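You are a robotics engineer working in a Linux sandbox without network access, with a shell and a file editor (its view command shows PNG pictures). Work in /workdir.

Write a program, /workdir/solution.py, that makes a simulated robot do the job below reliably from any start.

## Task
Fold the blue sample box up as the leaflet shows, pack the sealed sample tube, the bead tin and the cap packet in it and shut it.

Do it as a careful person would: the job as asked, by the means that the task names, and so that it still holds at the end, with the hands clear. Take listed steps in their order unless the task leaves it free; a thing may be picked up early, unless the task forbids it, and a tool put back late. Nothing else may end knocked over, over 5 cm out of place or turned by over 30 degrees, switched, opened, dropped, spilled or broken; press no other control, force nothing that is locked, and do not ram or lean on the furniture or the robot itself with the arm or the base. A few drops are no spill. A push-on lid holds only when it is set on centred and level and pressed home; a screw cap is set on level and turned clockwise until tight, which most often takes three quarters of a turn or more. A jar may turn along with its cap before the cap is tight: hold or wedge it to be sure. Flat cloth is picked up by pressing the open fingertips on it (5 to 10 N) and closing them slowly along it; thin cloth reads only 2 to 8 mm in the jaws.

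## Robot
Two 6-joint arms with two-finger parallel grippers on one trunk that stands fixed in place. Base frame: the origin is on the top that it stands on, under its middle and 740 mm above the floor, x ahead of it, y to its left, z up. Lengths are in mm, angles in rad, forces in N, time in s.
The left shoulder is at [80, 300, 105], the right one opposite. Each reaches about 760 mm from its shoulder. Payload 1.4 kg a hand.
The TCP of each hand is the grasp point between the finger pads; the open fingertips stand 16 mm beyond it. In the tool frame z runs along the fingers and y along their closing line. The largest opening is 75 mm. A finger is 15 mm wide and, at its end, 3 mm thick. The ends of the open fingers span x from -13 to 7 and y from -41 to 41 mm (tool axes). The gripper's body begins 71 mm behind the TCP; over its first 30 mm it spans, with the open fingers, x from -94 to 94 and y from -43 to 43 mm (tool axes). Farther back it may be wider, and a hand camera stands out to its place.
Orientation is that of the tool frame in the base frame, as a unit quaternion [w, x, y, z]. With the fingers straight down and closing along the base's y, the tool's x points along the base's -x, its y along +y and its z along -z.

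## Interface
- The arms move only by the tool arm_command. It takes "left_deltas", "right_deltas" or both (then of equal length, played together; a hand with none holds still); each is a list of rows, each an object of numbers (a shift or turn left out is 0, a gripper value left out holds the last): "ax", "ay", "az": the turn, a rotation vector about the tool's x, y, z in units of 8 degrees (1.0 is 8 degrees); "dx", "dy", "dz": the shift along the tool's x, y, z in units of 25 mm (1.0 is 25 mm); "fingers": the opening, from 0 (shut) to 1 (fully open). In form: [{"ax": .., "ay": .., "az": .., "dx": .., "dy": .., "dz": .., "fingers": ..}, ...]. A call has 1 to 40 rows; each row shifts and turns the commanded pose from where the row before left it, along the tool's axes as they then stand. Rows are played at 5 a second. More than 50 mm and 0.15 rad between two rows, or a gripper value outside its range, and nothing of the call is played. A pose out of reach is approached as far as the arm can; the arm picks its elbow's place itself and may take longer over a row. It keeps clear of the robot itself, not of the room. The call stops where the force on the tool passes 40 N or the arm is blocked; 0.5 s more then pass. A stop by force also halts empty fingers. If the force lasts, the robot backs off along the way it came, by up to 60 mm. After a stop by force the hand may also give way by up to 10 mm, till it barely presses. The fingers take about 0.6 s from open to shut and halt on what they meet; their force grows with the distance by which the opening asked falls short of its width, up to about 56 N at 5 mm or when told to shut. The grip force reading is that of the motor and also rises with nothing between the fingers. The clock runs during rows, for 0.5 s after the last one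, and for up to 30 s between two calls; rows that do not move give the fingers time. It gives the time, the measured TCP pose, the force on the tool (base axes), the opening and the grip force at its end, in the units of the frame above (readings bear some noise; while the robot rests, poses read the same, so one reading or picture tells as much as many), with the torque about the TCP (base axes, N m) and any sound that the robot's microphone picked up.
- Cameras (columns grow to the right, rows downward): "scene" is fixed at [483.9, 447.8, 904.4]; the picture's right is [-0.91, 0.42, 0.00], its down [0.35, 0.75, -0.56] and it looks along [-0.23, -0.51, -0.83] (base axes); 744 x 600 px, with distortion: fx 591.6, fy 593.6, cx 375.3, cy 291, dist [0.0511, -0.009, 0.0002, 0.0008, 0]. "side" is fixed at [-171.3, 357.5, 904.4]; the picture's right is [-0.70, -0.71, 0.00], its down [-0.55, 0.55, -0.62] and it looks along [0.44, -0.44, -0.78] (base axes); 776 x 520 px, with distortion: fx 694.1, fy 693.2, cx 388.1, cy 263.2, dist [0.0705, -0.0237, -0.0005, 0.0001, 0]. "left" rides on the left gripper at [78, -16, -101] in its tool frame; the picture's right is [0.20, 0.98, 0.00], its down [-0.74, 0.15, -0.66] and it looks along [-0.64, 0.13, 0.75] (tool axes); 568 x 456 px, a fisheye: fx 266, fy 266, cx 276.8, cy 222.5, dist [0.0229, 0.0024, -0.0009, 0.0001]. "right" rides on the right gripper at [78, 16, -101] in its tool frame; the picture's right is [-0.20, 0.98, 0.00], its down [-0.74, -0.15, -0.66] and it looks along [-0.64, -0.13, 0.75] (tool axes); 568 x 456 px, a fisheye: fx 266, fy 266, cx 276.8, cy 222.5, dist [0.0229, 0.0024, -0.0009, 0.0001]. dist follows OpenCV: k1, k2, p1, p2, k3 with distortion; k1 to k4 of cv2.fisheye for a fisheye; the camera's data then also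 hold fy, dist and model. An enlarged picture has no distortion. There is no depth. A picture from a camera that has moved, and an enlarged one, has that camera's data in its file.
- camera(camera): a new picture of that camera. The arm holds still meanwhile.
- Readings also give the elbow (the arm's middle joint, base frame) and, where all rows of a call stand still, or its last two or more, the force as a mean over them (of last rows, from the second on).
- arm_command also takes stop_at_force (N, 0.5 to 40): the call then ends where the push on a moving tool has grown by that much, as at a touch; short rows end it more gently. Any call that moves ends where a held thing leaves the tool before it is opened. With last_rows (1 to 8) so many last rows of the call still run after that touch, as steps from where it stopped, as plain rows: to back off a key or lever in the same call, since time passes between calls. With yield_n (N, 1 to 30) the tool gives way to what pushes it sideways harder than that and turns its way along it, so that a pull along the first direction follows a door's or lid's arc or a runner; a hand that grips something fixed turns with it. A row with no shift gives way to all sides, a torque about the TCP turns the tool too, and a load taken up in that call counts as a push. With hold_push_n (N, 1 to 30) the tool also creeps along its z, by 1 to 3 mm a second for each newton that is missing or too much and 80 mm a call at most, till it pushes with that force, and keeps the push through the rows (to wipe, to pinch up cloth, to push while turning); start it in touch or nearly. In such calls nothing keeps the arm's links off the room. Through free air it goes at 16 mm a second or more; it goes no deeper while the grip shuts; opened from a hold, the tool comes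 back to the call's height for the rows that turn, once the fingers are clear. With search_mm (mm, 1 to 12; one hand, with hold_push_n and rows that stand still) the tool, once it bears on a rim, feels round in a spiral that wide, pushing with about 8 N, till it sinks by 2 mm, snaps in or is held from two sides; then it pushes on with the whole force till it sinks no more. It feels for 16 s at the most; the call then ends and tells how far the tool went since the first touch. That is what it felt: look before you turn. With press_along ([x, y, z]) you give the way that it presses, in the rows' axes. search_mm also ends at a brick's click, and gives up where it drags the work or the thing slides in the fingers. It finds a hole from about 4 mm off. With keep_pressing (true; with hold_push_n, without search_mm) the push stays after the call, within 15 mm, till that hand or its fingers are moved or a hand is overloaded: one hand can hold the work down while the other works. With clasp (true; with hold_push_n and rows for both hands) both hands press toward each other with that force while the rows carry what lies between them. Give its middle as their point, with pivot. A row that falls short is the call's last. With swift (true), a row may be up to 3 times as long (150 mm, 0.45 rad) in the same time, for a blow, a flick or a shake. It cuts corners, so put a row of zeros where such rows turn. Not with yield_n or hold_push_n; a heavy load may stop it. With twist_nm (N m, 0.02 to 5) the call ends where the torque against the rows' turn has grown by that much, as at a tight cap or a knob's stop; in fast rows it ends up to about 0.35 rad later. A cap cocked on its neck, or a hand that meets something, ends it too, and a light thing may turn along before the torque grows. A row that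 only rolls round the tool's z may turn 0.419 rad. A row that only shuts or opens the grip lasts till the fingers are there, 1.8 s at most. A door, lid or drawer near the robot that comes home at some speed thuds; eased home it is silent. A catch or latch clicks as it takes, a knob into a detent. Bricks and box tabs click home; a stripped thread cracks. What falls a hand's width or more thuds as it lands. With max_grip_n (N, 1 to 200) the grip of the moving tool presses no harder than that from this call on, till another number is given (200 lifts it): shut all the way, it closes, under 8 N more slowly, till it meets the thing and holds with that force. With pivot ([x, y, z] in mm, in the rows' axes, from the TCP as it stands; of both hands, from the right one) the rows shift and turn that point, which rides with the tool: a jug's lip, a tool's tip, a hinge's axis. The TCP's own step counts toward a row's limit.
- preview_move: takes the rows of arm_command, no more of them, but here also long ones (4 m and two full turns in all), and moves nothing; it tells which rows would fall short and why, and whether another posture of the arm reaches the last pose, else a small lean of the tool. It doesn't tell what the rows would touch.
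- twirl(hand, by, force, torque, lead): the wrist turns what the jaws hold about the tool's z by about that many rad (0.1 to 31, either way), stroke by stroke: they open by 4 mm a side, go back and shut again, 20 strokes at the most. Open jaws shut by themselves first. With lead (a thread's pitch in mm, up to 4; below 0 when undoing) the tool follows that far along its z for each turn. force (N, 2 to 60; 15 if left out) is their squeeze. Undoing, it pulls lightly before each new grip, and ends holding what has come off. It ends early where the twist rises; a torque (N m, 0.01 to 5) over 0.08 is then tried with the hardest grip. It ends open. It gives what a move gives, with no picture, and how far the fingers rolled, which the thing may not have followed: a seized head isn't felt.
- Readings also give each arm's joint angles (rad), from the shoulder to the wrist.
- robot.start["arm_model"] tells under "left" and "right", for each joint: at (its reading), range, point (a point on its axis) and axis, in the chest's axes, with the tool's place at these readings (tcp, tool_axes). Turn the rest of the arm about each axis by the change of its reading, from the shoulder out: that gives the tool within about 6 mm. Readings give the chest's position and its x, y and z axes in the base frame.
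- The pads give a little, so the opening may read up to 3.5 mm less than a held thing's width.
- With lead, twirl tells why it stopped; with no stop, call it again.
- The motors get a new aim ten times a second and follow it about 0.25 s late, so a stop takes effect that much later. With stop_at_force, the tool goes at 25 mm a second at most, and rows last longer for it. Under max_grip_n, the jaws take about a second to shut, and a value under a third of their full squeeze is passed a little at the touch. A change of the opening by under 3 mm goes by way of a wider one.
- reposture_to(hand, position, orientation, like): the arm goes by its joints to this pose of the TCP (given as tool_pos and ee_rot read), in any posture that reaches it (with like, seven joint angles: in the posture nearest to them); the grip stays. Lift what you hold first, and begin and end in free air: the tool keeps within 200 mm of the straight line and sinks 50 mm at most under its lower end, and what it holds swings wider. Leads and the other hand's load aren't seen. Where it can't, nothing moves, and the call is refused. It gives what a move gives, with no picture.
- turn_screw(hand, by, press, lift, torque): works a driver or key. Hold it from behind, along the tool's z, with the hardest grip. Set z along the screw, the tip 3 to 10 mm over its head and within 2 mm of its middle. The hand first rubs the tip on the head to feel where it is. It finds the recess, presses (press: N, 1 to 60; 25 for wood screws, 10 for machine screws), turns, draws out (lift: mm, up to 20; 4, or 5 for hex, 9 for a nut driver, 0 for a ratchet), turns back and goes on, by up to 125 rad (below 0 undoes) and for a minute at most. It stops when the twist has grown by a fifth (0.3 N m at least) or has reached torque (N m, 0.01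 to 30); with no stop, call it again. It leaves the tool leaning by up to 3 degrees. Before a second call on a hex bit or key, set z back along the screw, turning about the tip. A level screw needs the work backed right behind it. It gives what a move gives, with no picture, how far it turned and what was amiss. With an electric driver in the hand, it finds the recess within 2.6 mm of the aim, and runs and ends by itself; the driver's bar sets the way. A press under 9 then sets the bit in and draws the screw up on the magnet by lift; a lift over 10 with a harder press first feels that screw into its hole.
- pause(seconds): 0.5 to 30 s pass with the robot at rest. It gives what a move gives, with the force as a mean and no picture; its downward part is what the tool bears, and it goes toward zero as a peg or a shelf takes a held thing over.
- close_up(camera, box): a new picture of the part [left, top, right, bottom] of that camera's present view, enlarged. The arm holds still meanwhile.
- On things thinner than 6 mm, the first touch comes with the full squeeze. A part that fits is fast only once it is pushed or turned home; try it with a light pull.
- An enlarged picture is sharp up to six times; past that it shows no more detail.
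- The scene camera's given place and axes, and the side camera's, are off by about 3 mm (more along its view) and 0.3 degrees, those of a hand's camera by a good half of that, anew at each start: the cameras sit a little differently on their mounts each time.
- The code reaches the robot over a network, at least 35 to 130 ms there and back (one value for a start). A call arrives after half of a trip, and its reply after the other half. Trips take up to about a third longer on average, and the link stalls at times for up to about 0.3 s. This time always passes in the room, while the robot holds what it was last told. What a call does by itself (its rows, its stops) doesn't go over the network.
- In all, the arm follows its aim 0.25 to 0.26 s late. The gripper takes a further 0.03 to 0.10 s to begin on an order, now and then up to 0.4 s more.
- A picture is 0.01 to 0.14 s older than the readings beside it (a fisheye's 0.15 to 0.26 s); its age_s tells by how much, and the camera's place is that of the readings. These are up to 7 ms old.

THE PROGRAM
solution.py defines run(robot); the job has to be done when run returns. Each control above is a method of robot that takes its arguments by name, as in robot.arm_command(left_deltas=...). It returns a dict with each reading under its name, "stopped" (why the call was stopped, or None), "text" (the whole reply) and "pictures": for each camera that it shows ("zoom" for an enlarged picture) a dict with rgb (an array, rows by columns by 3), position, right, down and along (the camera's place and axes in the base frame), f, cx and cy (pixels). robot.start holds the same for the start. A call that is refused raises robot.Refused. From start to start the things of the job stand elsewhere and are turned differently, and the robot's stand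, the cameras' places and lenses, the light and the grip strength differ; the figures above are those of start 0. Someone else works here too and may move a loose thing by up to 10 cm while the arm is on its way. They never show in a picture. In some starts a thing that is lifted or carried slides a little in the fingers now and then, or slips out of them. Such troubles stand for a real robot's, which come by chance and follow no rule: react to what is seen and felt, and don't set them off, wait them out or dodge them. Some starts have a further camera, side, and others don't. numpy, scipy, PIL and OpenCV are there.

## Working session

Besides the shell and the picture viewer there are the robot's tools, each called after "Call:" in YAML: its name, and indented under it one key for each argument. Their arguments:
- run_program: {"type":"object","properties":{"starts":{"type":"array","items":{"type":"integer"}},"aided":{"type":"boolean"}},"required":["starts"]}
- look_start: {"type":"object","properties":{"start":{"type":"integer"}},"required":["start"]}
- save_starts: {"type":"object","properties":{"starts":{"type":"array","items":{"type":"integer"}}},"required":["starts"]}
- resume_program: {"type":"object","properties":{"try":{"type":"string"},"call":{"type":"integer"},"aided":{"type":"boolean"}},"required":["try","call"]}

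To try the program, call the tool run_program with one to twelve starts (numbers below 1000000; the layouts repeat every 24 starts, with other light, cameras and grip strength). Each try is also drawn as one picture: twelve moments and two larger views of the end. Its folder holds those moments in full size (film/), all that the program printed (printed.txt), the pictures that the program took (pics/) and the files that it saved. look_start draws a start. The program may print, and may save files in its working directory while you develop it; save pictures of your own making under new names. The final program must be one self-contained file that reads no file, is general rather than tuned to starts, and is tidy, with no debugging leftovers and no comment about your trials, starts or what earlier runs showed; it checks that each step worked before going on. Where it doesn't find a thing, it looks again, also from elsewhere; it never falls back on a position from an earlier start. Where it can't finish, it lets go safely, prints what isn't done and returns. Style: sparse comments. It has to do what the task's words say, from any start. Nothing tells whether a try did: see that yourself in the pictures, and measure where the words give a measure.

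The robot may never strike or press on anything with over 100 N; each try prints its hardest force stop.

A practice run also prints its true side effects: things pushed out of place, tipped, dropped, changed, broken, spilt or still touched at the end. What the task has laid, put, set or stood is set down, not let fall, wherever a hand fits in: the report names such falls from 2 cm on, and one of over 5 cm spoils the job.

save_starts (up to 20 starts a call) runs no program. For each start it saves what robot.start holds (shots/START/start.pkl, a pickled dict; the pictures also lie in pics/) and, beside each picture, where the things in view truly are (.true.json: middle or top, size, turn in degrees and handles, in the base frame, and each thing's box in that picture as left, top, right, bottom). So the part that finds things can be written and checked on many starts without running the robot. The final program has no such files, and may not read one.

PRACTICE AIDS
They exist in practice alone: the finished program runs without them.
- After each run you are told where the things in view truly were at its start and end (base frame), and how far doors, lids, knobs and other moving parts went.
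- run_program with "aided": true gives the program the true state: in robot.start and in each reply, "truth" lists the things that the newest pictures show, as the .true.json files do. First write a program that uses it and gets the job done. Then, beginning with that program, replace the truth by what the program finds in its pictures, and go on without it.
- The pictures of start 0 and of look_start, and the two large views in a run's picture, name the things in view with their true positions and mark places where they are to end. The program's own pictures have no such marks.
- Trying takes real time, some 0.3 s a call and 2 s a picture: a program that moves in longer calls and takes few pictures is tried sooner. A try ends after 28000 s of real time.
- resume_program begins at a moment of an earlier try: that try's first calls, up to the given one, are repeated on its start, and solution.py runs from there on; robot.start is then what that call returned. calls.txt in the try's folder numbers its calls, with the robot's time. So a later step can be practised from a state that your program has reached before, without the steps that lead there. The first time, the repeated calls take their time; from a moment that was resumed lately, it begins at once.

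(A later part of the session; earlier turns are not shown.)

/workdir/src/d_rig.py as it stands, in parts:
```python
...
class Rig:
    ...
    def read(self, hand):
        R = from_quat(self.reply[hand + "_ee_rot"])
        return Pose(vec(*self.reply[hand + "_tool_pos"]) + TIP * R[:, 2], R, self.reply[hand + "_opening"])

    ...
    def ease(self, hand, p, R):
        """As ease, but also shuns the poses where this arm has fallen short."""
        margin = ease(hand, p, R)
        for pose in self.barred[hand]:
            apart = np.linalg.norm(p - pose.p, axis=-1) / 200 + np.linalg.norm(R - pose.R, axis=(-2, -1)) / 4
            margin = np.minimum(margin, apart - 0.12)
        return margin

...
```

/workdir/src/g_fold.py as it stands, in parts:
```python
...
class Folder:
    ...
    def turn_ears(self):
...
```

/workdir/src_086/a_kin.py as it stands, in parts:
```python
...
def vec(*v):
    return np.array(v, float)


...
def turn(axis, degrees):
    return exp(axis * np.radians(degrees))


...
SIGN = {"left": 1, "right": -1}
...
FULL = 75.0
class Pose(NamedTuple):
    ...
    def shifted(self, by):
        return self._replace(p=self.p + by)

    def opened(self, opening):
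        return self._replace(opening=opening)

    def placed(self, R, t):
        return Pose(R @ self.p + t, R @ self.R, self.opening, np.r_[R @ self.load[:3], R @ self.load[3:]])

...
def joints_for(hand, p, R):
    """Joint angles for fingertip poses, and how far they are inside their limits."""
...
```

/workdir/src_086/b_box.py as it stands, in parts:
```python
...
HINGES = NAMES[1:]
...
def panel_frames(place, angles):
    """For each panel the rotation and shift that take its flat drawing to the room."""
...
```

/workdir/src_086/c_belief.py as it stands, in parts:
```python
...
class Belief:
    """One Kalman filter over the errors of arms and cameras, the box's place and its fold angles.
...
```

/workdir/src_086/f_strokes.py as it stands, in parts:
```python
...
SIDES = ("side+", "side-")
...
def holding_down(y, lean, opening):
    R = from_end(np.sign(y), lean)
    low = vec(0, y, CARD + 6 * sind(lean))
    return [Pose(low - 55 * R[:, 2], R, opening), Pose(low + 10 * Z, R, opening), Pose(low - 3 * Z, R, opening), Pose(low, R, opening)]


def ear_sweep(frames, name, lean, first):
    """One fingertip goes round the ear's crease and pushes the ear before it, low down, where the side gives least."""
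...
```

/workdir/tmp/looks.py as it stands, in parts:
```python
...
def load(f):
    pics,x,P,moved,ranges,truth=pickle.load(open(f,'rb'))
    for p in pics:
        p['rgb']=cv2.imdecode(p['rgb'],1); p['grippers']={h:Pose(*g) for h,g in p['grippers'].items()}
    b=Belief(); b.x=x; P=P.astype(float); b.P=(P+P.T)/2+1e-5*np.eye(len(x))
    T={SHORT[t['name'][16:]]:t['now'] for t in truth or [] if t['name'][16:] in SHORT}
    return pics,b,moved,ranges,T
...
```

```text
truly, parts that move: blue sample box left lid wing turns from 90 (shut) to 0 (open) degrees: 0 at the start, 0 to 161.3 on the way, 93.8 at the end; blue sample box left back ear turns from 90 (shut) to 0 (open) degrees: 0 at the start, -17.2 to 159.2 on the way, 89.5 at the end; blue sample box lid turns from 90 (shut) to 0 (open) degrees: 0 at the start, -0.2 to 93.8 on the way, 93.8 at the end; blue sample box back wall turns from 90 (shut) to 0 (open) degrees: -0 at the start, -0.3 to 90.6 on the way, 87.2 at the end; blue sample box lid flap turns from 90 (shut) to 0 (open) degrees: 0 at the start, 0 to 99.1 on the way, 85.7 at the end; blue sample box left side turns from 90 (shut) to 0 (open) degrees: 0 at the start, 0 to 144.1 on the way, 89.3 at the end; blue sample box right lid wing turns from 90 (shut) to 0 (open) degrees: 0 at the start, 0 to 165.7 on the way, 96.2 at the end; blue sample box right back ear turns from 90 (shut) to 0 (open) degrees: 0 at the start, -26.6 to 160.5 on the way, 89.5 at the end
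Letting go to look again: the panel wing- does not stay up

start 144: the program ran to its end; ended at 859 s after 454 calls; force stops 0; side effects: none; picture: runs/087_start144/film.png
truly, at the start (base frame, mm): blue sample box middle [228.0, -192.0, 2.0], turned 176.0 degrees; sealed sample tube middle [299.0, 214.0, 21.0], turned -21.0 degrees; blue sample box inside top [228.0, -194.0, 3.0], turned 176.0 degrees; bead tin middle [225.0, 140.0, 18.0], turned -21.0 degrees; cap packet middle [304.0, 109.0, 18.0], turned -17.0 degrees; blue sample box left back ear middle [324.0, -289.0, 2.0], turned to 0.0 degrees (shut 90.0, open 0.0); blue sample box left lid wing middle [308.0, -377.0, 2.0], turned to 0.0 degrees (shut 90.0, open 0.0); blue sample box left side middle [331.0, -199.0, 2.0], turned to 0.0 degrees (shut 90.0, open 0.0); sample board middle [281.0, 167.0, 7.0], turned -21.0 degrees; blue sample box back wall middle [222.0, -283.0, 2.0], turned to -0.0 degrees (shut 90.0, open 0.0); blue sample box lid middle [216.0, -368.0, 2.0], turned to 0.0 degrees (shut 90.0, open 0.0); blue sample box left front ear middle [337.0, -107.0, 2.0], turned to -0.0 degrees (shut 90.0, open 0.0); blue sample box lid flap middle [210.0, -449.0, 2.0], turned to 0.0 degrees (shut 90.0, open 0.0); blue sample box front wall middle [235.0, -101.0, 2.0], turned to -0.0 degrees (shut 90.0, open 0.0); blue sample box wall top middle [236.0, -77.0, 2.0], turned to -0.0 degrees (shut 90.0, open 0.0); blue sample box right back ear middle [119.0, -275.0, 2.0], turned to 0.0 degrees (shut 90.0, open 0.0)
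truly, at the end (base frame, mm): blue sample box middle [310.0, -139.0, 2.0], turned 179.0 degrees; sealed sample tube middle [310.0, -173.0, 16.0], turned -1.0 degrees; blue sample box inside top [310.0, -141.0, 3.0], turned 179.0 degrees; cap packet middle [279.0, -120.0, 13.0], turned -91.0 degrees; short black tube middle [161.0, 530.0, 63.0], turned 90.0 degrees; short silver tube middle [103.0, 530.0, 63.0], turned 90.0 degrees; blue sample box back wall middle [309.0, -209.0, 23.0], turned to 87.3 degrees (shut 90.0, open 0.0); blue sample box right back ear middle [252.0, -204.0, 23.0], turned to 89.6 degrees (shut 90.0, open 0.0); green wiping cloth middle [292.0, -668.0, 19.0], its own corners [[317.0, -737.0, 1.0], [380.0, -657.0, 19.0], [342.0, -630.0, 19.0], [229.0, -750.0, 1.0]], 28% lying open; short black tube middle [45.0, 530.0, 63.0], turned 90.0 degrees; sample board middle [281.0, 167.0, 7.0], turned -21.0 degrees; blue sample box lid middle [310.0, -146.0, 42.0], turned to 95.2 degrees (shut 90.0, open 0.0); blue sample box right lid wing middle [234.0, -143.0, 26.0], turned to 92.9 degrees (shut 90.0, open 0.0); blue sample box left lid wing middle [386.0, -146.0, 26.0], turned to 93.9 degrees (shut 90.0, open 0.0); blue sample box right side middle [229.0, -138.0, 23.0], turned to 89.6 degrees (shut 90.0, open 0.0); blue sample box left side middle [392.0, -141.0, 23.0], turned to 89.6 degrees (shut 90.0, open 0.0)
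truly, parts that move: blue sample box left back ear turns from 90 (shut) to 0 (open) degrees: 0 at the start, -16.5 to 159.1 on the way, 89.6 at the end; blue sample box left lid wing turns from 90 (shut) to 0 (open) degrees: 0 at the start, 0 to 163 on the way, 93.9 at the end; blue sample box left side turns from 90 (shut) to 0 (open) degrees: 0 at the start, 0 to 142 on the way, 89.6 at the end; blue sample box back wall turns from 90 (shut) to 0 (open) degrees: -0 at the start, -0.4 to 90.6 on the way, 87.3 at the end; blue sample box lid turns from 90 (shut) to 0 (open) degrees: 0 at the start, -0.1 to 95.2 on the way, 95.2 at the end; blue sample box left front ear turns from 90 (shut) to 0 (open) degrees: -0 at the start, -16.5 to 146.2 on the way, 89.5 at the end; blue sample box lid flap turns from 90 (shut) to 0 (open) degrees: 0 at the start, 0 to 98.9 on the way, 84.1 at the end; blue sample box front wall turns from 90 (shut) to 0 (open) degrees: -0 at the start, -0.2 to 94.5 on the way, 89.3 at the end

start 147: the program ran to its end; ended at 699 s after 380 calls; force stops 0; side effects: none; picture: runs/087_start147/film.png
truly, at the start (base frame, mm): blue sample box middle [65.0, 150.0, 2.0], turned -93.0 degrees; sealed sample tube middle [206.0, -123.0, 21.0], turned -94.0 degrees; blue sample box inside top [66.0, 150.0, 3.0], turned -93.0 degrees; bead tin middle [115.0, -75.0, 18.0], turned -94.0 degrees; cap packet middle [109.0, -158.0, 18.0], turned -90.0 degrees; box leaflet middle [510.0, 190.0, 133.0], turned -103.0 degrees; blue sample box left lid wing middle [249.0, 232.0, 2.0], turned to 0.0 degrees (shut 90.0, open 0.0); blue sample box lid flap middle [321.0, 135.0, 2.0], turned to 0.0 degrees (shut 90.0, open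 0.0); blue sample box lid middle [241.0, 140.0, 2.0], turned to 0.0 degrees (shut 90.0, open 0.0); blue sample box left back ear middle [161.0, 248.0, 2.0], turned to 0.0 degrees (shut 90.0, open 0.0); short black tube middle [421.0, -580.0, 63.0], turned -90.0 degrees; short black tube middle [363.0, -580.0, 63.0], turned -90.0 degrees; short black tube middle [305.0, -580.0, 63.0], turned -90.0 degrees; blue sample box back wall middle [155.0, 145.0, 2.0], turned to -0.0 degrees (shut 90.0, open 0.0); blue sample box right lid wing middle [238.0, 47.0, 2.0], turned to 0.0 degrees (shut 90.0, open 0.0); sample board middle [157.0, -119.0, 7.0], turned -94.0 degrees
truly, at the end (base frame, mm): blue sample box middle [319.0, 154.0, 2.0], turned 0.0 degrees; sealed sample tube middle [206.0, -123.0, 21.0], turned -94.0 degrees; blue sample box inside top [319.0, 156.0, 3.0], turned 0.0 degrees; bead tin middle [115.0, -75.0, 18.0], turned -94.0 degrees; cap packet middle [109.0, -158.0, 18.0], turned -90.0 degrees; blue sample box lid flap middle [321.0, 412.0, 2.0], turned to 0.0 degrees (shut 90.0, open 0.0); short black tube middle [305.0, -580.0, 63.0], turned -90.0 degrees; blue sample box lid middle [320.0, 331.0, 2.0], turned to -0.0 degrees (shut 90.0, open 0.0); short silver tube middle [247.0, -580.0, 63.0], turned -90.0 degrees; short black tube middle [363.0, -580.0, 63.0], turned -90.0 degrees; blue sample box left lid wing middle [227.0, 334.0, 2.0], turned to 0.3 degrees (shut 90.0, open 0.0); blue sample box right lid wing middle [413.0, 333.0, 2.0], turned to 0.5 degrees (shut 90.0, open 0.0); short black tube middle [189.0, -580.0, 63.0], turned -90.0 degrees; short black tube middle [421.0, -580.0, 63.0], turned -90.0 degrees; yellow wiping cloth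 middle [292.0, 614.0, 16.0], its own corners [[202.0, 596.0, 12.0], [237.0, 522.0, 1.0], [335.0, 532.0, 2.0], [319.0, 714.0, 1.0]], 36% lying open; blue sample box left back ear middle [235.0, 245.0, 23.0], turned to 0.6 degrees (shut 90.0, open 0.0)
truly, parts that move: blue sample box left lid wing turns from 90 (shut) to 0 (open) degrees: 0 at the start, 0 to 0.4 on the way, 0.3 at the end; blue sample box lid flap turns from 90 (shut) to 0 (open) degrees: 0 at the start, 0 to 0.5 on the way, 0 at the end; blue sample box lid turns from 90 (shut) to 0 (open) degrees: 0 at the start, -0.2 to 0.1 on the way, -0 at the end; blue sample box left back ear turns from 90 (shut) to 0 (open) degrees: 0 at the start, -14.1 to 1 on the way, 0.6 at the end; blue sample box back wall turns from 90 (shut) to 0 (open) degrees: -0 at the start, -0.1 to 0.3 on the way, 0 at the end; blue sample box right lid wing turns from 90 (shut) to 0 (open) degrees: 0 at the start, 0 to 0.6 on the way, 0.5 at the end; blue sample box right back ear turns from 90 (shut) to 0 (open) degrees: 0 at the start, -16.5 to 161.7 on the way, 92.5 at the end; blue sample box right side turns from 90 (shut) to 0 (open) degrees: 0 at the start, 0 to 142 on the way, 74.9 at the end
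Letting go to look again: the box has been moved
Letting go to look again: left hand out of reach, approached as far as the arm can: row 1 (row 1: joint 6 at its end (1 is at the shoulder); short by 8.0 mm and 0.035 rad)
Letting go to look again: left hand out of reach, approached as far as the arm can: row 3 (row 3: joint 6 at its end (1 is at the shoulder); short by 28.0 mm and 0.087 rad)
Letting go to look again: left hand out of reach, approached as far as the arm can: row 2 (row 2: joint 6 at its end (1 is at the shoulder); short by 22.0 mm and 0.07 rad)
Letting go to look again: left hand out of reach, approached as far as the arm can: row 2 (row 2: joint 6 at its end (1 is at the shoulder); short by 23.0 mm and 0.07 rad)
Letting go to look again: left hand out of reach, approached as far as the arm can: row 2 (row 2: joint 6 at its end (1 is at the shoulder); short by 21.0 mm and 0.07 rad)
Letting go to look again: left hand out of reach, approached as far as the arm can: row 2 (row 2: joint 6 at its end (1 is at the shoulder); short by 44.0 mm and 0.122 rad)
Letting go to look again: left hand out of reach, approached as far as the arm can: row 2 (row 2: joint 6 at its end (1 is at the shoulder); short by 21.0 mm and 0.07 rad)
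Letting go to look again: left hand out of reach, approached as far as the arm can: row 2 (row 2: joint 6 at its end (1 is at the shoulder); short by 32.0 mm and 0.087 rad)
Letting go to look again: left hand out of reach, approached as far as the arm can: row 2 (row 2: joint 6 at its end (1 is at the shoulder); short by 32.0 mm and 0.087 rad)
Giving up: left hand out of reach, approached as far as the arm can: row 2 (row 2: joint 6 at its end (1 is at the shoulder); short by 32.0 mm and 0.087 rad)
Not done: turning the ears in, bending the rim, locking the front wall, raising the wings, raising the flap, raising the back wall, packing, shutting the lid.

start 148: the program ran to its end; ended at 989 s after 497 calls; force stops 0; side effects: none; picture: runs/087_start148/film.png
truly, at the start (base frame, mm): blue sample box middle [73.0, 145.0, 2.0], turned -89.0 degrees; sealed sample tube middle [211.0, -125.0, 21.0], turned -1.0 degrees; bead tin middle [168.0, -219.0, 18.0], turned -1.0 degrees; cap packet middle [252.0, -220.0, 18.0], turned 3.0 degrees; blue sample box left lid wing middle [250.0, 241.0, 2.0], turned to 0.0 degrees (shut 90.0, open 0.0); blue sample box lid flap middle [330.0, 150.0, 2.0], turned to 0.0 degrees (shut 90.0, open 0.0); blue sample box lid middle [249.0, 148.0, 2.0], turned to -0.0 degrees (shut 90.0, open 0.0); sample board middle [211.0, -175.0, 7.0], turned -1.0 degrees; box leaflet middle [535.0, 71.0, 133.0], turned -98.0 degrees; blue sample box left back ear middle [161.0, 249.0, 2.0], turned to 0.0 degrees (shut 90.0, open 0.0); yellow wiping cloth middle [342.0, 564.0, 16.0], its own corners [[252.0, 546.0, 12.0], [287.0, 472.0, 1.0], [385.0, 482.0, 2.0], [369.0, 664.0, 1.0]], 36% lying open; blue sample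 box back wall middle [164.0, 147.0, 2.0], turned to -0.0 degrees (shut 90.0, open 0.0); blue sample box right lid wing middle [254.0, 55.0, 2.0], turned to 0.0 degrees (shut 90.0, open 0.0); short black tube middle [413.0, -630.0, 63.0], turned -90.0 degrees; short black tube middle [355.0, -630.0, 63.0], turned -90.0 degrees; short black tube middle [471.0, -630.0, 63.0], turned -90.0 degrees
truly, at the end (base frame, mm): blue sample box middle [312.0, 106.0, 2.0], turned 0.0 degrees; sealed sample tube middle [302.0, 131.0, 16.0], turned 2.0 degrees; blue sample box inside top [312.0, 108.0, 3.0], turned 0.0 degrees; bead tin middle [279.0, 88.0, 13.0], turned 178.0 degrees; cap packet middle [343.0, 83.0, 13.0], turned -4.0 degrees; yellow wiping cloth middle [342.0, 564.0, 16.0], its own corners [[252.0, 546.0, 12.0], [287.0, 472.0, 1.0], [385.0, 482.0, 2.0], [369.0, 664.0, 1.0]], 36% lying open; short silver tube middle [297.0, -630.0, 63.0], turned -90.0 degrees; short black tube middle [355.0, -630.0, 63.0], turned -90.0 degrees; short black tube middle [239.0, -630.0, 63.0], turned -90.0 degrees; short black tube middle [413.0, -630.0, 63.0], turned -90.0 degrees; green wiping cloth middle [108.0, 568.0, 19.0], its own corners [[83.0, 637.0, 1.0], [20.0, 557.0, 19.0], [58.0, 530.0, 19.0], [171.0, 650.0, 1.0]], 28% lying open; blue sample box back wall middle [311.0, 176.0, 23.0], turned to 87.4 degrees (shut 90.0, open 0.0); short black tube middle [471.0, -630.0, 63.0], turned -90.0 degrees; blue sample box left back ear middle [254.0, 172.0, 23.0], turned to 90.0 degrees (shut 90.0, open 0.0); blue sample box right back ear middle [369.0, 172.0, 23.0], turned to 90.0 degrees (shut 90.0, open 0.0); sample board middle [211.0, -175.0, 7.0], turned -1.0 degrees
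truly, parts that move: blue sample box left lid wing turns from 90 (shut) to 0 (open) degrees: 0 at the start, 0 to 147.7 on the way, 87.5 at the end; blue sample box lid flap turns from 90 (shut) to 0 (open) degrees: 0 at the start, 0 to 97.5 on the way, 84.5 at the end; blue sample box lid turns from 90 (shut) to 0 (open) degrees: -0 at the start, -0.2 to 94.9 on the way, 94.9 at the end; blue sample box left back ear turns from 90 (shut) to 0 (open) degrees: 0 at the start, -14.4 to 158.9 on the way, 90 at the end; blue sample box back wall turns from 90 (shut) to 0 (open) degrees: -0 at the start, -0.6 to 90.6 on the way, 87.4 at the end; blue sample box right lid wing turns from 90 (shut) to 0 (open) degrees: 0 at the start, 0 to 164.9 on the way, 94.9 at the end; blue sample box right back ear turns from 90 (shut) to 0 (open) degrees: 0 at the start, -20.6 to 160.7 on the way, 90 at the end; blue sample box right side turns from 90 (shut) to 0 (open) degrees: 0 at the start, 0 to 145.7 on the way, 89.5 at the end
Letting go to look again: right hand out of reach, approached as far as the arm can: row 1 (row 1: joint 4 at its end (1 is at the shoulder); short by 8.0 mm and 0.0 rad)

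start 156: the program ran to its end; ended at 644 s after 333 calls; force stops 6, the hardest at 51 N; side effects: none; picture: runs/087_start156/film.png
truly, at the start (base frame, mm): blue sample box middle [309.0, -206.0, 2.0], turned -172.0 degrees; sealed sample tube middle [333.0, 35.0, 21.0], turned 164.0 degrees; blue sample box inside top [309.0, -208.0, 3.0], turned -172.0 degrees; bead tin middle [399.0, 116.0, 18.0], turned 164.0 degrees; cap packet middle [318.0, 139.0, 18.0], turned 168.0 degrees; blue sample box left back ear middle [424.0, -281.0, 2.0], turned to 0.0 degrees (shut 90.0, open 0.0); blue sample box back wall middle [322.0, -296.0, 2.0], turned to -0.0 degrees (shut 90.0, open 0.0); blue sample box left lid wing middle [427.0, -370.0, 2.0], turned to 0.0 degrees (shut 90.0, open 0.0); blue sample box lid middle [335.0, -381.0, 2.0], turned to 0.0 degrees (shut 90.0, open 0.0); blue sample box left side middle [411.0, -192.0, 2.0], turned to 0.0 degrees (shut 90.0, open 0.0); blue sample box lid flap middle [346.0, -461.0, 2.0], turned to 0.0 degrees (shut 90.0, open 0.0); blue sample box right back ear middle [220.0, -311.0, 2.0], turned to 0.0 degrees (shut 90.0, open 0.0); blue sample box right lid wing middle [243.0, -397.0, 2.0], turned to 0.0 degrees (shut 90.0, open 0.0); blue sample box left front ear middle [398.0, -100.0, 2.0], turned to -0.0 degrees (shut 90.0, open 0.0); blue sample box right side middle [207.0, -221.0, 2.0], turned to 0.0 degrees (shut 90.0, open 0.0); blue sample box front wall middle [296.0, -117.0, 2.0], turned to -0.0 degrees (shut 90.0, open 0.0)
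truly, at the end (base frame, mm): blue sample box middle [349.0, -236.0, 2.0], turned 165.0 degrees; sealed sample tube middle [333.0, 35.0, 21.0], turned 164.0 degrees; blue sample box inside top [349.0, -238.0, 3.0], turned 165.0 degrees; bead tin middle [399.0, 116.0, 18.0], turned 164.0 degrees; cap packet middle [318.0, 139.0, 18.0], turned 168.0 degrees; blue sample box lid middle [302.0, -406.0, 2.0], turned to 0.0 degrees (shut 90.0, open 0.0); blue sample box lid flap middle [280.0, -484.0, 2.0], turned to 0.0 degrees (shut 90.0, open 0.0); blue sample box left lid wing middle [391.0, -434.0, 2.0], turned to 0.3 degrees (shut 90.0, open 0.0); blue sample box right lid wing middle [212.0, -384.0, 2.0], turned to 0.2 degrees (shut 90.0, open 0.0); blue sample box back wall middle [325.0, -324.0, 2.0], turned to 0.0 degrees (shut 90.0, open 0.0); blue sample box left back ear middle [407.0, -346.0, 23.0], turned to 0.3 degrees (shut 90.0, open 0.0); blue sample box right back ear middle [242.0, -300.0, 23.0], turned to -2.5 degrees (shut 90.0, open 0.0); short black tube middle [161.0, 530.0, 63.0], turned 90.0 degrees; short silver tube middle [103.0, 530.0, 63.0], turned 90.0 degrees; blue sample box left side middle [431.0, -259.0, 23.0], turned to 80.3 degrees (shut 90.0, open 0.0); blue sample box right side middle [267.0, -214.0, 23.0], turned to 81.4 degrees (shut 90.0, open 0.0)
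truly, parts that move: blue sample box left back ear turns from 90 (shut) to 0 (open) degrees: 0 at the start, -13 to 0.4 on the way, 0.3 at the end; blue sample box back wall turns from 90 (shut) to 0 (open) degrees: -0 at the start, -0 to 0.2 on the way, 0 at the end; blue sample box left lid wing turns from 90 (shut) to 0 (open) degrees: 0 at the start, 0 to 0.3 on the way, 0.3 at the end; blue sample box lid turns from 90 (shut) to 0 (open) degrees: 0 at the start, -0.2 to 0.1 on the way, 0 at the end; blue sample box left side turns from 90 (shut) to 0 (open) degrees: 0 at the start, 0 to 140.6 on the way, 80.3 at the end; blue sample box lid flap turns from 90 (shut) to 0 (open) degrees: 0 at the start, 0 to 0 on the way, 0 at the end; blue sample box right back ear turns from 90 (shut) to 0 (open) degrees: 0 at the start, -16.2 to 0.2 on the way, -2.5 at the end; blue sample box right lid wing turns from 90 (shut) to 0 (open) degrees: 0 at the start, 0 to 0.2 on the way, 0.2 at the end
Letting go to look again: the panel side- does not stay up
Letting go to look again: right hand out of reach, approached as far as the arm can: row 3 (row 3: joint 6 at its end (1 is at the shoulder); short by 9.0 mm and 0.017 rad)
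Letting go to look again: right hand out of reach, approached as far as the arm can: row 4 (row 4: joint 6 at its end (1 is at the shoulder); short by 16.0 mm and 0.017 rad)
Letting go to look again: right hand out of reach, approached as far as the arm can: row 3 (row 3: joint 6 at its end (1 is at the shoulder); short by 21.0 mm and 0.052 rad)
Letting go to look again: left hand out of reach, approached as far as the arm can: row 24 (row 24: joint 4 at its end (1 is at the shoulder); short by 10.0 mm and 0.035 rad)
Letting go to look again: left hand out of reach, approached as far as the arm can: row 19 (row 19: joint 4 at its end (1 is at the shoulder); short by 18.0 mm and 0.07 rad)
Letting go to look again: left hand out of reach, approached as far as the arm can: row 19 (row 19: joint 4 at its end (1 is at the shoulder); short by 19.0 mm and 0.07 rad)
Letting go to look again: stopped in row 1 (left hand): the force on the tool passed its limit at 44 N (the readings are from after the stop); the commanded pose is now the measured one
Letting go to look again: stopped in row 4 (left hand): the force on the tool passed its limit at 51 N (the readings are from after the stop); the commanded pose is now the measured one
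Letting go to look again: stopped in row 4 (left hand): the force on the tool passed its limit at 44 N (the readings are from after the stop); the commanded pose is now the measured one
Giving up: stopped in row 4 (left hand): the force on the tool passed its limit at 42 N (the readings are from after the stop); the commanded pose is now the measured one
Not done: turning the ears in, bending the rim, locking the front wall, raising the wings, raising the flap, raising the back wall, packing, shutting the lid.
```

```bash
cd /workdir && sed -n 1,92p src/c_belief.py && grep -n "def from_end" -A5 src/f_strokes.py && cat > tmp/r147.py <<'E'
exec(open('/workdir/tmp/lib.py').read())
sh=panel_frames((0,0,0),np.array([81. if n in SIDES else 0 for n in HINGES]))
for near,far,place in (('left','right',(319,154,0)),('right','left',(334,-210,180)),('right','left',(349,-236,165)),('right','left',(335,-205,165))):
    R,t=turn(Z,place[2]),vec(*place[:2],0); print(place)
    for lean in (42,36,27):
        for name in ('hind+','hind-'):
            ps=ear_sweep(sh,name,lean,-25); ps=[ps[0].opened(62).shifted(48*Z)]+ps
            r=[joints_for(near,p.placed(R,t).p,p.placed(R,t).R) for p in ps]; k=np.argmin([m for _,m in r])
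            print('  ',lean,name,'worst',k,r[k][0],'%.2f'%r[k][1],'ease %.2f'%min(ease(near,p.placed(R,t).p,p.placed(R,t).R) for p in ps))
    for hl in (25,36):
        print('   hold',hl,[(joints_for(far,p.placed(R,t).p,p.placed(R,t).R)) for p in holding_down(-100,hl,FULL)[::2]])
import pickle
s=pickle.load(open(sorted(glob.glob('/workdir/shots/*/start.pkl'))[0],'rb'))['arm_model']['left']
print([j['range'] for j in (s['joints'] if 'joints' in s else [v for v in s.values() if isinstance(v,dict)])] if isinstance(s,dict) else s)
b=Belief()
for f in sorted(glob.glob('/workdir/runs/08[0-4]*/turn_ears.pkl'))[::3]:
    b.x=pickle.load(open(f,'rb'))[0]
    print(f[14:26],*[b[k] for k in b.at if isinstance(k,tuple) and k[1] not in ('play','lens','mount','camera') and k[0] in SIGN and len(b[k])==6][:2])
print(list(b.at))
E
python tmp/r147.py
```

```text
# ---------------------------------------------------------------- what the robot believes

MOUNT_AT = {"left": vec(77.69, -16.12, -100.89 - TIP), "right": vec(77.61, 16.09, -100.18 - TIP)}
MOUNT_AXES = {h: given_pose({"position": 0, "right": vec(0.2027 * s, 0.9793, 0), "down": vec(-0.7384, 0.1527 * s, -0.6568),
                             "along": vec(-0.6432, 0.1332 * s, 0.754)})[1] for h, s in SIGN.items()}
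PLAY = 0.13


class Belief:
    """One Kalman filter over the errors of arms and cameras, the box's place and its fold angles.

    Angles are in degrees. The measurements are the card's cut edges in any picture.
    """

    def __init__(self):
        self.at, spread = {}, []
        blocks = [("place", [30, 30, 6]), ("folds", [0.05] * len(HINGES))]
        for h in SIGN:
            blocks += [((h, "zero"), [1.5, 1.2, 1.2, 3, 3, 4]), ((h, "play"), [PLAY] * 6), ((h, "foot"), [7, 7, 5]),
                       ((h, "mount"), [2, 2, 2, 0.25, 0.25, 0.25]), ((h, "sag"), [1e-3, 0.06, 0.1, 0.3, 0.3, 1e-3])]
        blocks += [(c, [5, 5, 5, 0.4, 0.4, 0.4]) for c in ("scene", "side")]
        for key, values in blocks:
            self.at[key] = slice(len(spread), len(spread) + len(values))
            spread += values
        self.x, self.P = np.zeros(len(spread)), np.diag(np.square(spread))

    def __getitem__(self, key):
        if key in HINGES:
            return self.x[self.at["folds"].start + HINGES.index(key)]
        return self.x[self.at[key]]

    def indices(self, key):
        if key in HINGES:
            return np.array([self.at["folds"].start + HINGES.index(key)])
        return np.arange(len(self.x))[self.at[key]]

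    def assume(self, key, value, spread):
        i = self.indices(key)
        self.x[i], self.P[i], self.P[:, i] = value, 0, 0
        self.P[i, i] = np.square(spread)

    def loosen(self, key, spread):
        i = self.indices(key)
        self.P[i, i] += np.square(spread)

    def joint_error(self, hand, q):
        sag = (SAG + self[hand, "sag"]) * weight_torques(hand, q)
        return np.radians(self[hand, "zero"] + self[hand, "play"] + sag)

    def true_chain(self, hand, p, R):
        q = joints_for(hand, p, R)[0]
        points, axes, p, R = chain(hand, q + self.joint_error(hand, q))
        return points + self[hand, "foot"], axes, p + self[hand, "foot"], R

    def reading_for(self, hand, p, R):
        q = joints_for(hand, p - self[hand, "foot"], R)[0]
        q = q - self.joint_error(hand, q - self.joint_error(hand, q))
        return chain(hand, q)[2:]

    def frames(self):
        return panel_frames(self["place"], self["folds"])

    def camera(self, pic):
        """The camera's true place and axes, and how each error moves it: (state index, point, turn, shift)."""
        name, none = pic["camera"], np.zeros(3)
        eye, axes = given_pose(pic)
        if name not in SIGN:
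            e, i = self[name], self.indices(name)
            eye = eye + e[:3]
            motions = [(i[k], eye, none, d) for k, d in enumerate(np.eye(3))]
            motions += [(i[3 + k], eye, np.radians(d), none) for k, d in enumerate(np.eye(3))]
            return eye, exp(np.radians(e[3:])) @ axes, motions
        R = axes @ MOUNT_AXES[name].T
        p, R, motions = self.arm(name, eye - R @ MOUNT_AT[name], R)
        e, i = self[name, "mount"], self.indices((name, "mount"))
        eye = p + R @ (MOUNT_AT[name] + e[:3])
        motions += [(i[k], eye, none, R[:, k]) for k in range(3)]
        motions += [(i[3 + k], eye, np.radians(R[:, k]), none) for k in range(3)]
        return eye, R @ exp(np.radians(e[3:])) @ MOUNT_AXES[name], motions

    def arm(self, hand, p, R):
        """The true pose for a reading, and how each error moves it."""
        torque = weight_torques(hand, joints_for(hand, p, R)[0])
        points, axes, p, R = self.true_chain(hand, p, R)
        motions = [(j, p, np.zeros(3), d) for j, d in zip(self.indices((hand, "foot")), np.eye(3))]
        for key, gain in (("zero", np.ones(6)), ("play", np.ones(6)), ("sag", torque)):
            motions += [(j, points[k], np.radians(axes[k]) * gain[k], np.zeros(3))
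                        for k, j in enumerate(self.indices((hand, key)))]
        return p, R, motions

92:def from_end(end, lean):
93-    """Axes of a hand that leans in over the front (-1) or back (1) end of the box, its camera outward."""
94-    return tool((0, -end * sind(lean), -cosd(lean)), end * Y)
95-
96-
97-def holding_down(y, lean, opening):
(319, 154, 0)
   42 hind+ worst 0 [0.12 0.56 1.39 1.54 0.7  1.73] -0.00 ease -0.00
   42 hind- worst 0 [ 0.33 -0.47  2.45  1.23  0.76  2.02] 0.03 ease 0.03
   36 hind+ worst 0 [0.08 0.54 1.39 1.52 0.61 1.66] 0.02 ease 0.02
   36 hind- worst 0 [ 0.22 -0.56  2.46  1.16  0.66  1.84] 0.22 ease 0.04
   27 hind+ worst 0 [0.   0.52 1.37 1.5  0.47 1.58] 0.04 ease 0.04
   27 hind- worst 1 [ 0.01 -0.61  2.64  0.87  0.47  1.58] 0.41 ease 0.05
   hold 25 [(array([ 0.85,  0.38,  1.59,  0.83, -0.28, -0.67]), np.float64(0.7047147607765147)), (array([ 0.89,  0.49,  1.64,  0.66, -0.27, -0.64]), np.float64(0.8800602301415068))]
   hold 36 [(array([ 0.77,  0.25,  1.85,  0.58, -0.44, -0.7 ]), np.float64(0.9559270266311839)), (array([ 0.83,  0.39,  1.86,  0.4 , -0.41, -0.64]), np.float64(1.1274720351701801))]
(334, -210, 180)
   42 hind+ worst 0 [-0.6  -0.22  2.3   1.36 -0.71 -2.38] -0.32 ease -0.32
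   42 hind- worst 0 [-0.26  0.7   1.18  1.71 -0.65 -1.88] -0.17 ease -0.17
   36 hind+ worst 0 [-0.52 -0.32  2.33  1.29 -0.65 -2.22] -0.16 ease -0.16
   36 hind- worst 0 [-0.21  0.66  1.19  1.67 -0.56 -1.81] -0.13 ease -0.13
   27 hind+ worst 0 [-0.37 -0.45  2.37  1.18 -0.53 -1.99] 0.07 ease 0.07
   27 hind- worst 0 [-0.14  0.63  1.21  1.61 -0.43 -1.72] -0.08 ease -0.08
   hold 25 [(array([-0.91,  0.59,  1.28,  0.92,  0.26,  0.62]), np.float64(0.6189178885217697)), (array([-0.94,  0.7 ,  1.32,  0.77,  0.25,  0.59]), np.float64(0.7703637998544552))]
   hold 36 [(array([-0.84,  0.43,  1.61,  0.61,  0.4 ,  0.63]), np.float64(0.9239926543704884)), (array([-0.89,  0.57,  1.59,  0.47,  0.38,  0.58]), np.float64(1.068000633051307))]
(349, -236, 165)
   42 hind+ worst 0 [-0.65 -0.42  2.42  1.25 -0.76 -2.09] -0.04 ease -0.04
   42 hind- worst 0 [-0.41  0.58  1.36  1.57 -0.69 -1.76] -0.03 ease -0.03
   36 hind+ worst 0 [-0.54 -0.51  2.44  1.18 -0.67 -1.91] 0.15 ease 0.05
   36 hind- worst 0 [-0.36  0.56  1.35  1.54 -0.6  -1.69] -0.01 ease -0.01
   27 hind+ worst 6 [-0.34 -0.4   2.54  0.79 -0.49 -1.66] 0.40 ease 0.06
   27 hind- worst 0 [-0.29  0.54  1.34  1.52 -0.46 -1.6 ] 0.02 ease 0.02
   hold 25 [(array([-0.86,  0.99,  0.57,  1.32,  0.36,  0.93]), np.float64(0.10812218049691769)), (array([-0.89,  1.03,  0.71,  1.13,  0.35,  0.89]), np.float64(0.21794605193770544))]
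   hold 36 [(array([-0.78,  0.77,  1.04,  0.98,  0.54,  0.96]), np.float64(0.5522608052695801)), (array([-0.84,  0.86,  1.07,  0.83,  0.52,  0.89]), np.float64(0.6493157788190949))]
(335, -205, 165)
   42 hind+ worst 0 [-0.51 -0.6   2.51  1.22 -0.77 -1.91] 0.15 ease -0.04
   42 hind- worst 0 [-0.35  0.47  1.52  1.46 -0.71 -1.68] 0.07 ease 0.07
   36 hind+ worst 0 [-0.37 -0.68  2.51  1.15 -0.65 -1.7 ] 0.36 ease -0.03
   36 hind- worst 0 [-0.3   0.45  1.51  1.45 -0.62 -1.61] 0.09 ease 0.09
   27 hind+ worst 1 [-0.13 -0.73  2.69  0.87 -0.43 -1.43] 0.36 ease -0.01
   27 hind- worst 0 [-0.22  0.44  1.49  1.44 -0.48 -1.52] 0.10 ease 0.10
   hold 25 [(array([-0.84,  0.76,  0.99,  1.14,  0.36,  0.95]), np.float64(0.3947357406305414)), (array([-0.88,  0.83,  1.08,  0.97,  0.35,  0.91]), np.float64(0.5683259804082297))]
   hold 36 [(array([-0.75,  0.63,  1.28,  0.9 ,  0.54,  0.99]), np.float64(0.6334650624179106)), (array([-0.82,  0.72,  1.32,  0.74,  0.52,  0.92]), np.float64(0.8002553336880571))]
[]
080_start48/ [-0.34  0.06 -0.07 -1.19 -1.5  -4.47] [ 0.   -0.1   0.06  0.1   0.03 -0.  ]
080_start54/ [-0.07 -0.27 -0.5   0.1  -1.13  3.17] [ 0.   -0.07 -0.01 -0.16  0.05 -0.  ]
080_start59/ [ 0.08 -0.48 -0.66 -4.02  0.42  0.89] [ 0.   -0.1   0.02  0.1   0.03 -0.  ]
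080_start67/ [ 0.09 -0.28 -0.58  0.86 -0.49 -4.38] [ 0.   -0.05  0.02  0.25  0.14 -0.  ]
081_start72/ [-0.45  0.2   0.2  -1.3  -1.56 -4.7 ] [ 0.   -0.15  0.09  0.23  0.16 -0.  ]
081_start75/ [-0.71 -0.97  0.65  2.51 -3.45 -0.86] [ 0.   -0.04 -0.01  0.45 -0.83  0.  ]
081_start78/ [-0.14 -0.3  -0.86  0.38 -1.29  3.08] [ 0.   -0.05 -0.01 -0.1   0.01 -0.  ]
081_start87/ [ 0.83 -0.37 -0.25 -0.12  0.86  2.36] [ 0.   -0.06  0.    0.02  0.15  0.  ]
082_start102 [-0.08 -0.3  -0.54  0.17 -1.33  3.  ] [ 0.   -0.06 -0.02 -0.12  0.05 -0.  ]
082_start99/ [-0.78 -1.26  1.47  1.7  -3.28 -0.83] [ 0.    0.01 -0.02  0.5  -0.84  0.  ]
['place', 'folds', ('left', 'zero'), ('left', 'play'), ('left', 'foot'), ('left', 'mount'), ('left', 'sag'), ('right', 'zero'), ('right', 'play'), ('right', 'foot'), ('right', 'mount'), ('right', 'sag'), 'scene', 'side']
```

```bash
cd /workdir && python - <<'E'
import json,glob,numpy as np
for s in (147,156):
    print(s)
    for f in sorted(glob.glob(f'runs/087_start{s}/pics/*.json')):
        if f.endswith(('left.json','right.json')) and int(f.split('/')[-1][:3])>(200 if s==147 else 225):
            d=json.load(open(f)); print(' ',f.split('/')[-1][:-5], np.round(d['position']).tolist(), np.round(d['along'],2).tolist())
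E
```

```text
147
  201_left [214.0, 248.0, 168.0] [0.11, -0.71, -0.7]
  210_left [227.0, 254.0, 166.0] [0.09, -0.71, -0.7]
  214_left [406.0, 273.0, 176.0] [0.08, -0.7, -0.71]
  217_left [350.0, 270.0, 174.0] [0.1, -0.7, -0.71]
  220_left [179.0, 246.0, 169.0] [0.1, -0.7, -0.71]
  227_left [180.0, 244.0, 163.0] [0.1, -0.7, -0.7]
  230_left [346.0, 270.0, 175.0] [0.1, -0.7, -0.71]
  234_left [387.0, 256.0, 178.0] [0.1, -0.7, -0.71]
  238_right [296.0, -93.0, 127.0] [0.14, 0.91, -0.39]
  243_left [390.0, 394.0, 97.0] [0.11, -0.99, -0.1]
  250_left [336.0, 377.0, 97.0] [0.12, -0.99, -0.08]
  253_left [231.0, 395.0, 99.0] [0.15, -0.99, -0.05]
  265_left [214.0, 155.0, 247.0] [0.51, 0.39, -0.77]
  271_right [295.0, -92.0, 127.0] [0.14, 0.91, -0.4]
  284_left [164.0, 221.0, 217.0] [0.78, -0.34, -0.53]
  289_right [299.0, -92.0, 127.0] [0.14, 0.9, -0.4]
  302_left [178.0, 51.0, 226.0] [0.64, 0.48, -0.6]
  308_right [301.0, -93.0, 126.0] [0.14, 0.9, -0.4]
  321_left [161.0, 222.0, 219.0] [0.78, -0.34, -0.53]
  326_right [302.0, -92.0, 127.0] [0.14, 0.9, -0.4]
  339_left [177.0, 55.0, 229.0] [0.64, 0.48, -0.6]
  344_right [302.0, -93.0, 126.0] [0.14, 0.9, -0.41]
  357_left [165.0, 221.0, 219.0] [0.78, -0.34, -0.53]
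  363_right [299.0, -93.0, 128.0] [0.15, 0.9, -0.4]
  375_left [179.0, 52.0, 227.0] [0.63, 0.48, -0.61]
  381_right [301.0, -94.0, 127.0] [0.14, 0.9, -0.41]
  393_left [165.0, 220.0, 218.0] [0.78, -0.34, -0.53]
  399_right [301.0, -91.0, 127.0] [0.15, 0.9, -0.4]
  411_left [181.0, 55.0, 227.0] [0.64, 0.48, -0.6]
  417_right [300.0, -92.0, 126.0] [0.15, 0.9, -0.41]
156
  226_right [439.0, -155.0, 183.0] [-0.17, -0.62, -0.77]
  231_left [317.0, 37.0, 131.0] [0.15, -0.87, -0.47]
  236_right [207.0, -450.0, 126.0] [0.27, 0.9, -0.33]
  246_right [257.0, -199.0, 242.0] [0.22, -0.63, -0.75]
  252_left [317.0, 38.0, 132.0] [0.15, -0.87, -0.48]
  257_right [207.0, -448.0, 128.0] [0.27, 0.9, -0.33]
  267_right [204.0, -250.0, 235.0] [0.68, -0.15, -0.71]
  271_right [389.0, -322.0, 175.0] [0.16, 0.65, -0.74]
  274_right [378.0, -348.0, 178.0] [0.32, 0.6, -0.73]
  279_left [401.0, 18.0, 132.0] [-0.1, -0.88, -0.47]
  292_right [236.0, -363.0, 215.0] [0.58, 0.63, -0.52]
  301_right [212.0, -134.0, 218.0] [0.65, -0.52, -0.55]
  311_right [192.0, -300.0, 215.0] [0.81, 0.27, -0.51]
  321_right [212.0, -133.0, 216.0] [0.65, -0.53, -0.55]
  327_left [401.0, 16.0, 134.0] [-0.1, -0.89, -0.45]
  337_right [195.0, -302.0, 214.0] [0.82, 0.27, -0.51]
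  343_left [399.0, 14.0, 132.0] [-0.1, -0.88, -0.46]
  352_right [211.0, -131.0, 220.0] [0.65, -0.52, -0.56]
  358_left [403.0, 15.0, 131.0] [-0.11, -0.88, -0.47]
  366_right [187.0, -298.0, 214.0] [0.81, 0.28, -0.51]
  371_left [398.0, 15.0, 123.0] [-0.12, -0.87, -0.48]
```

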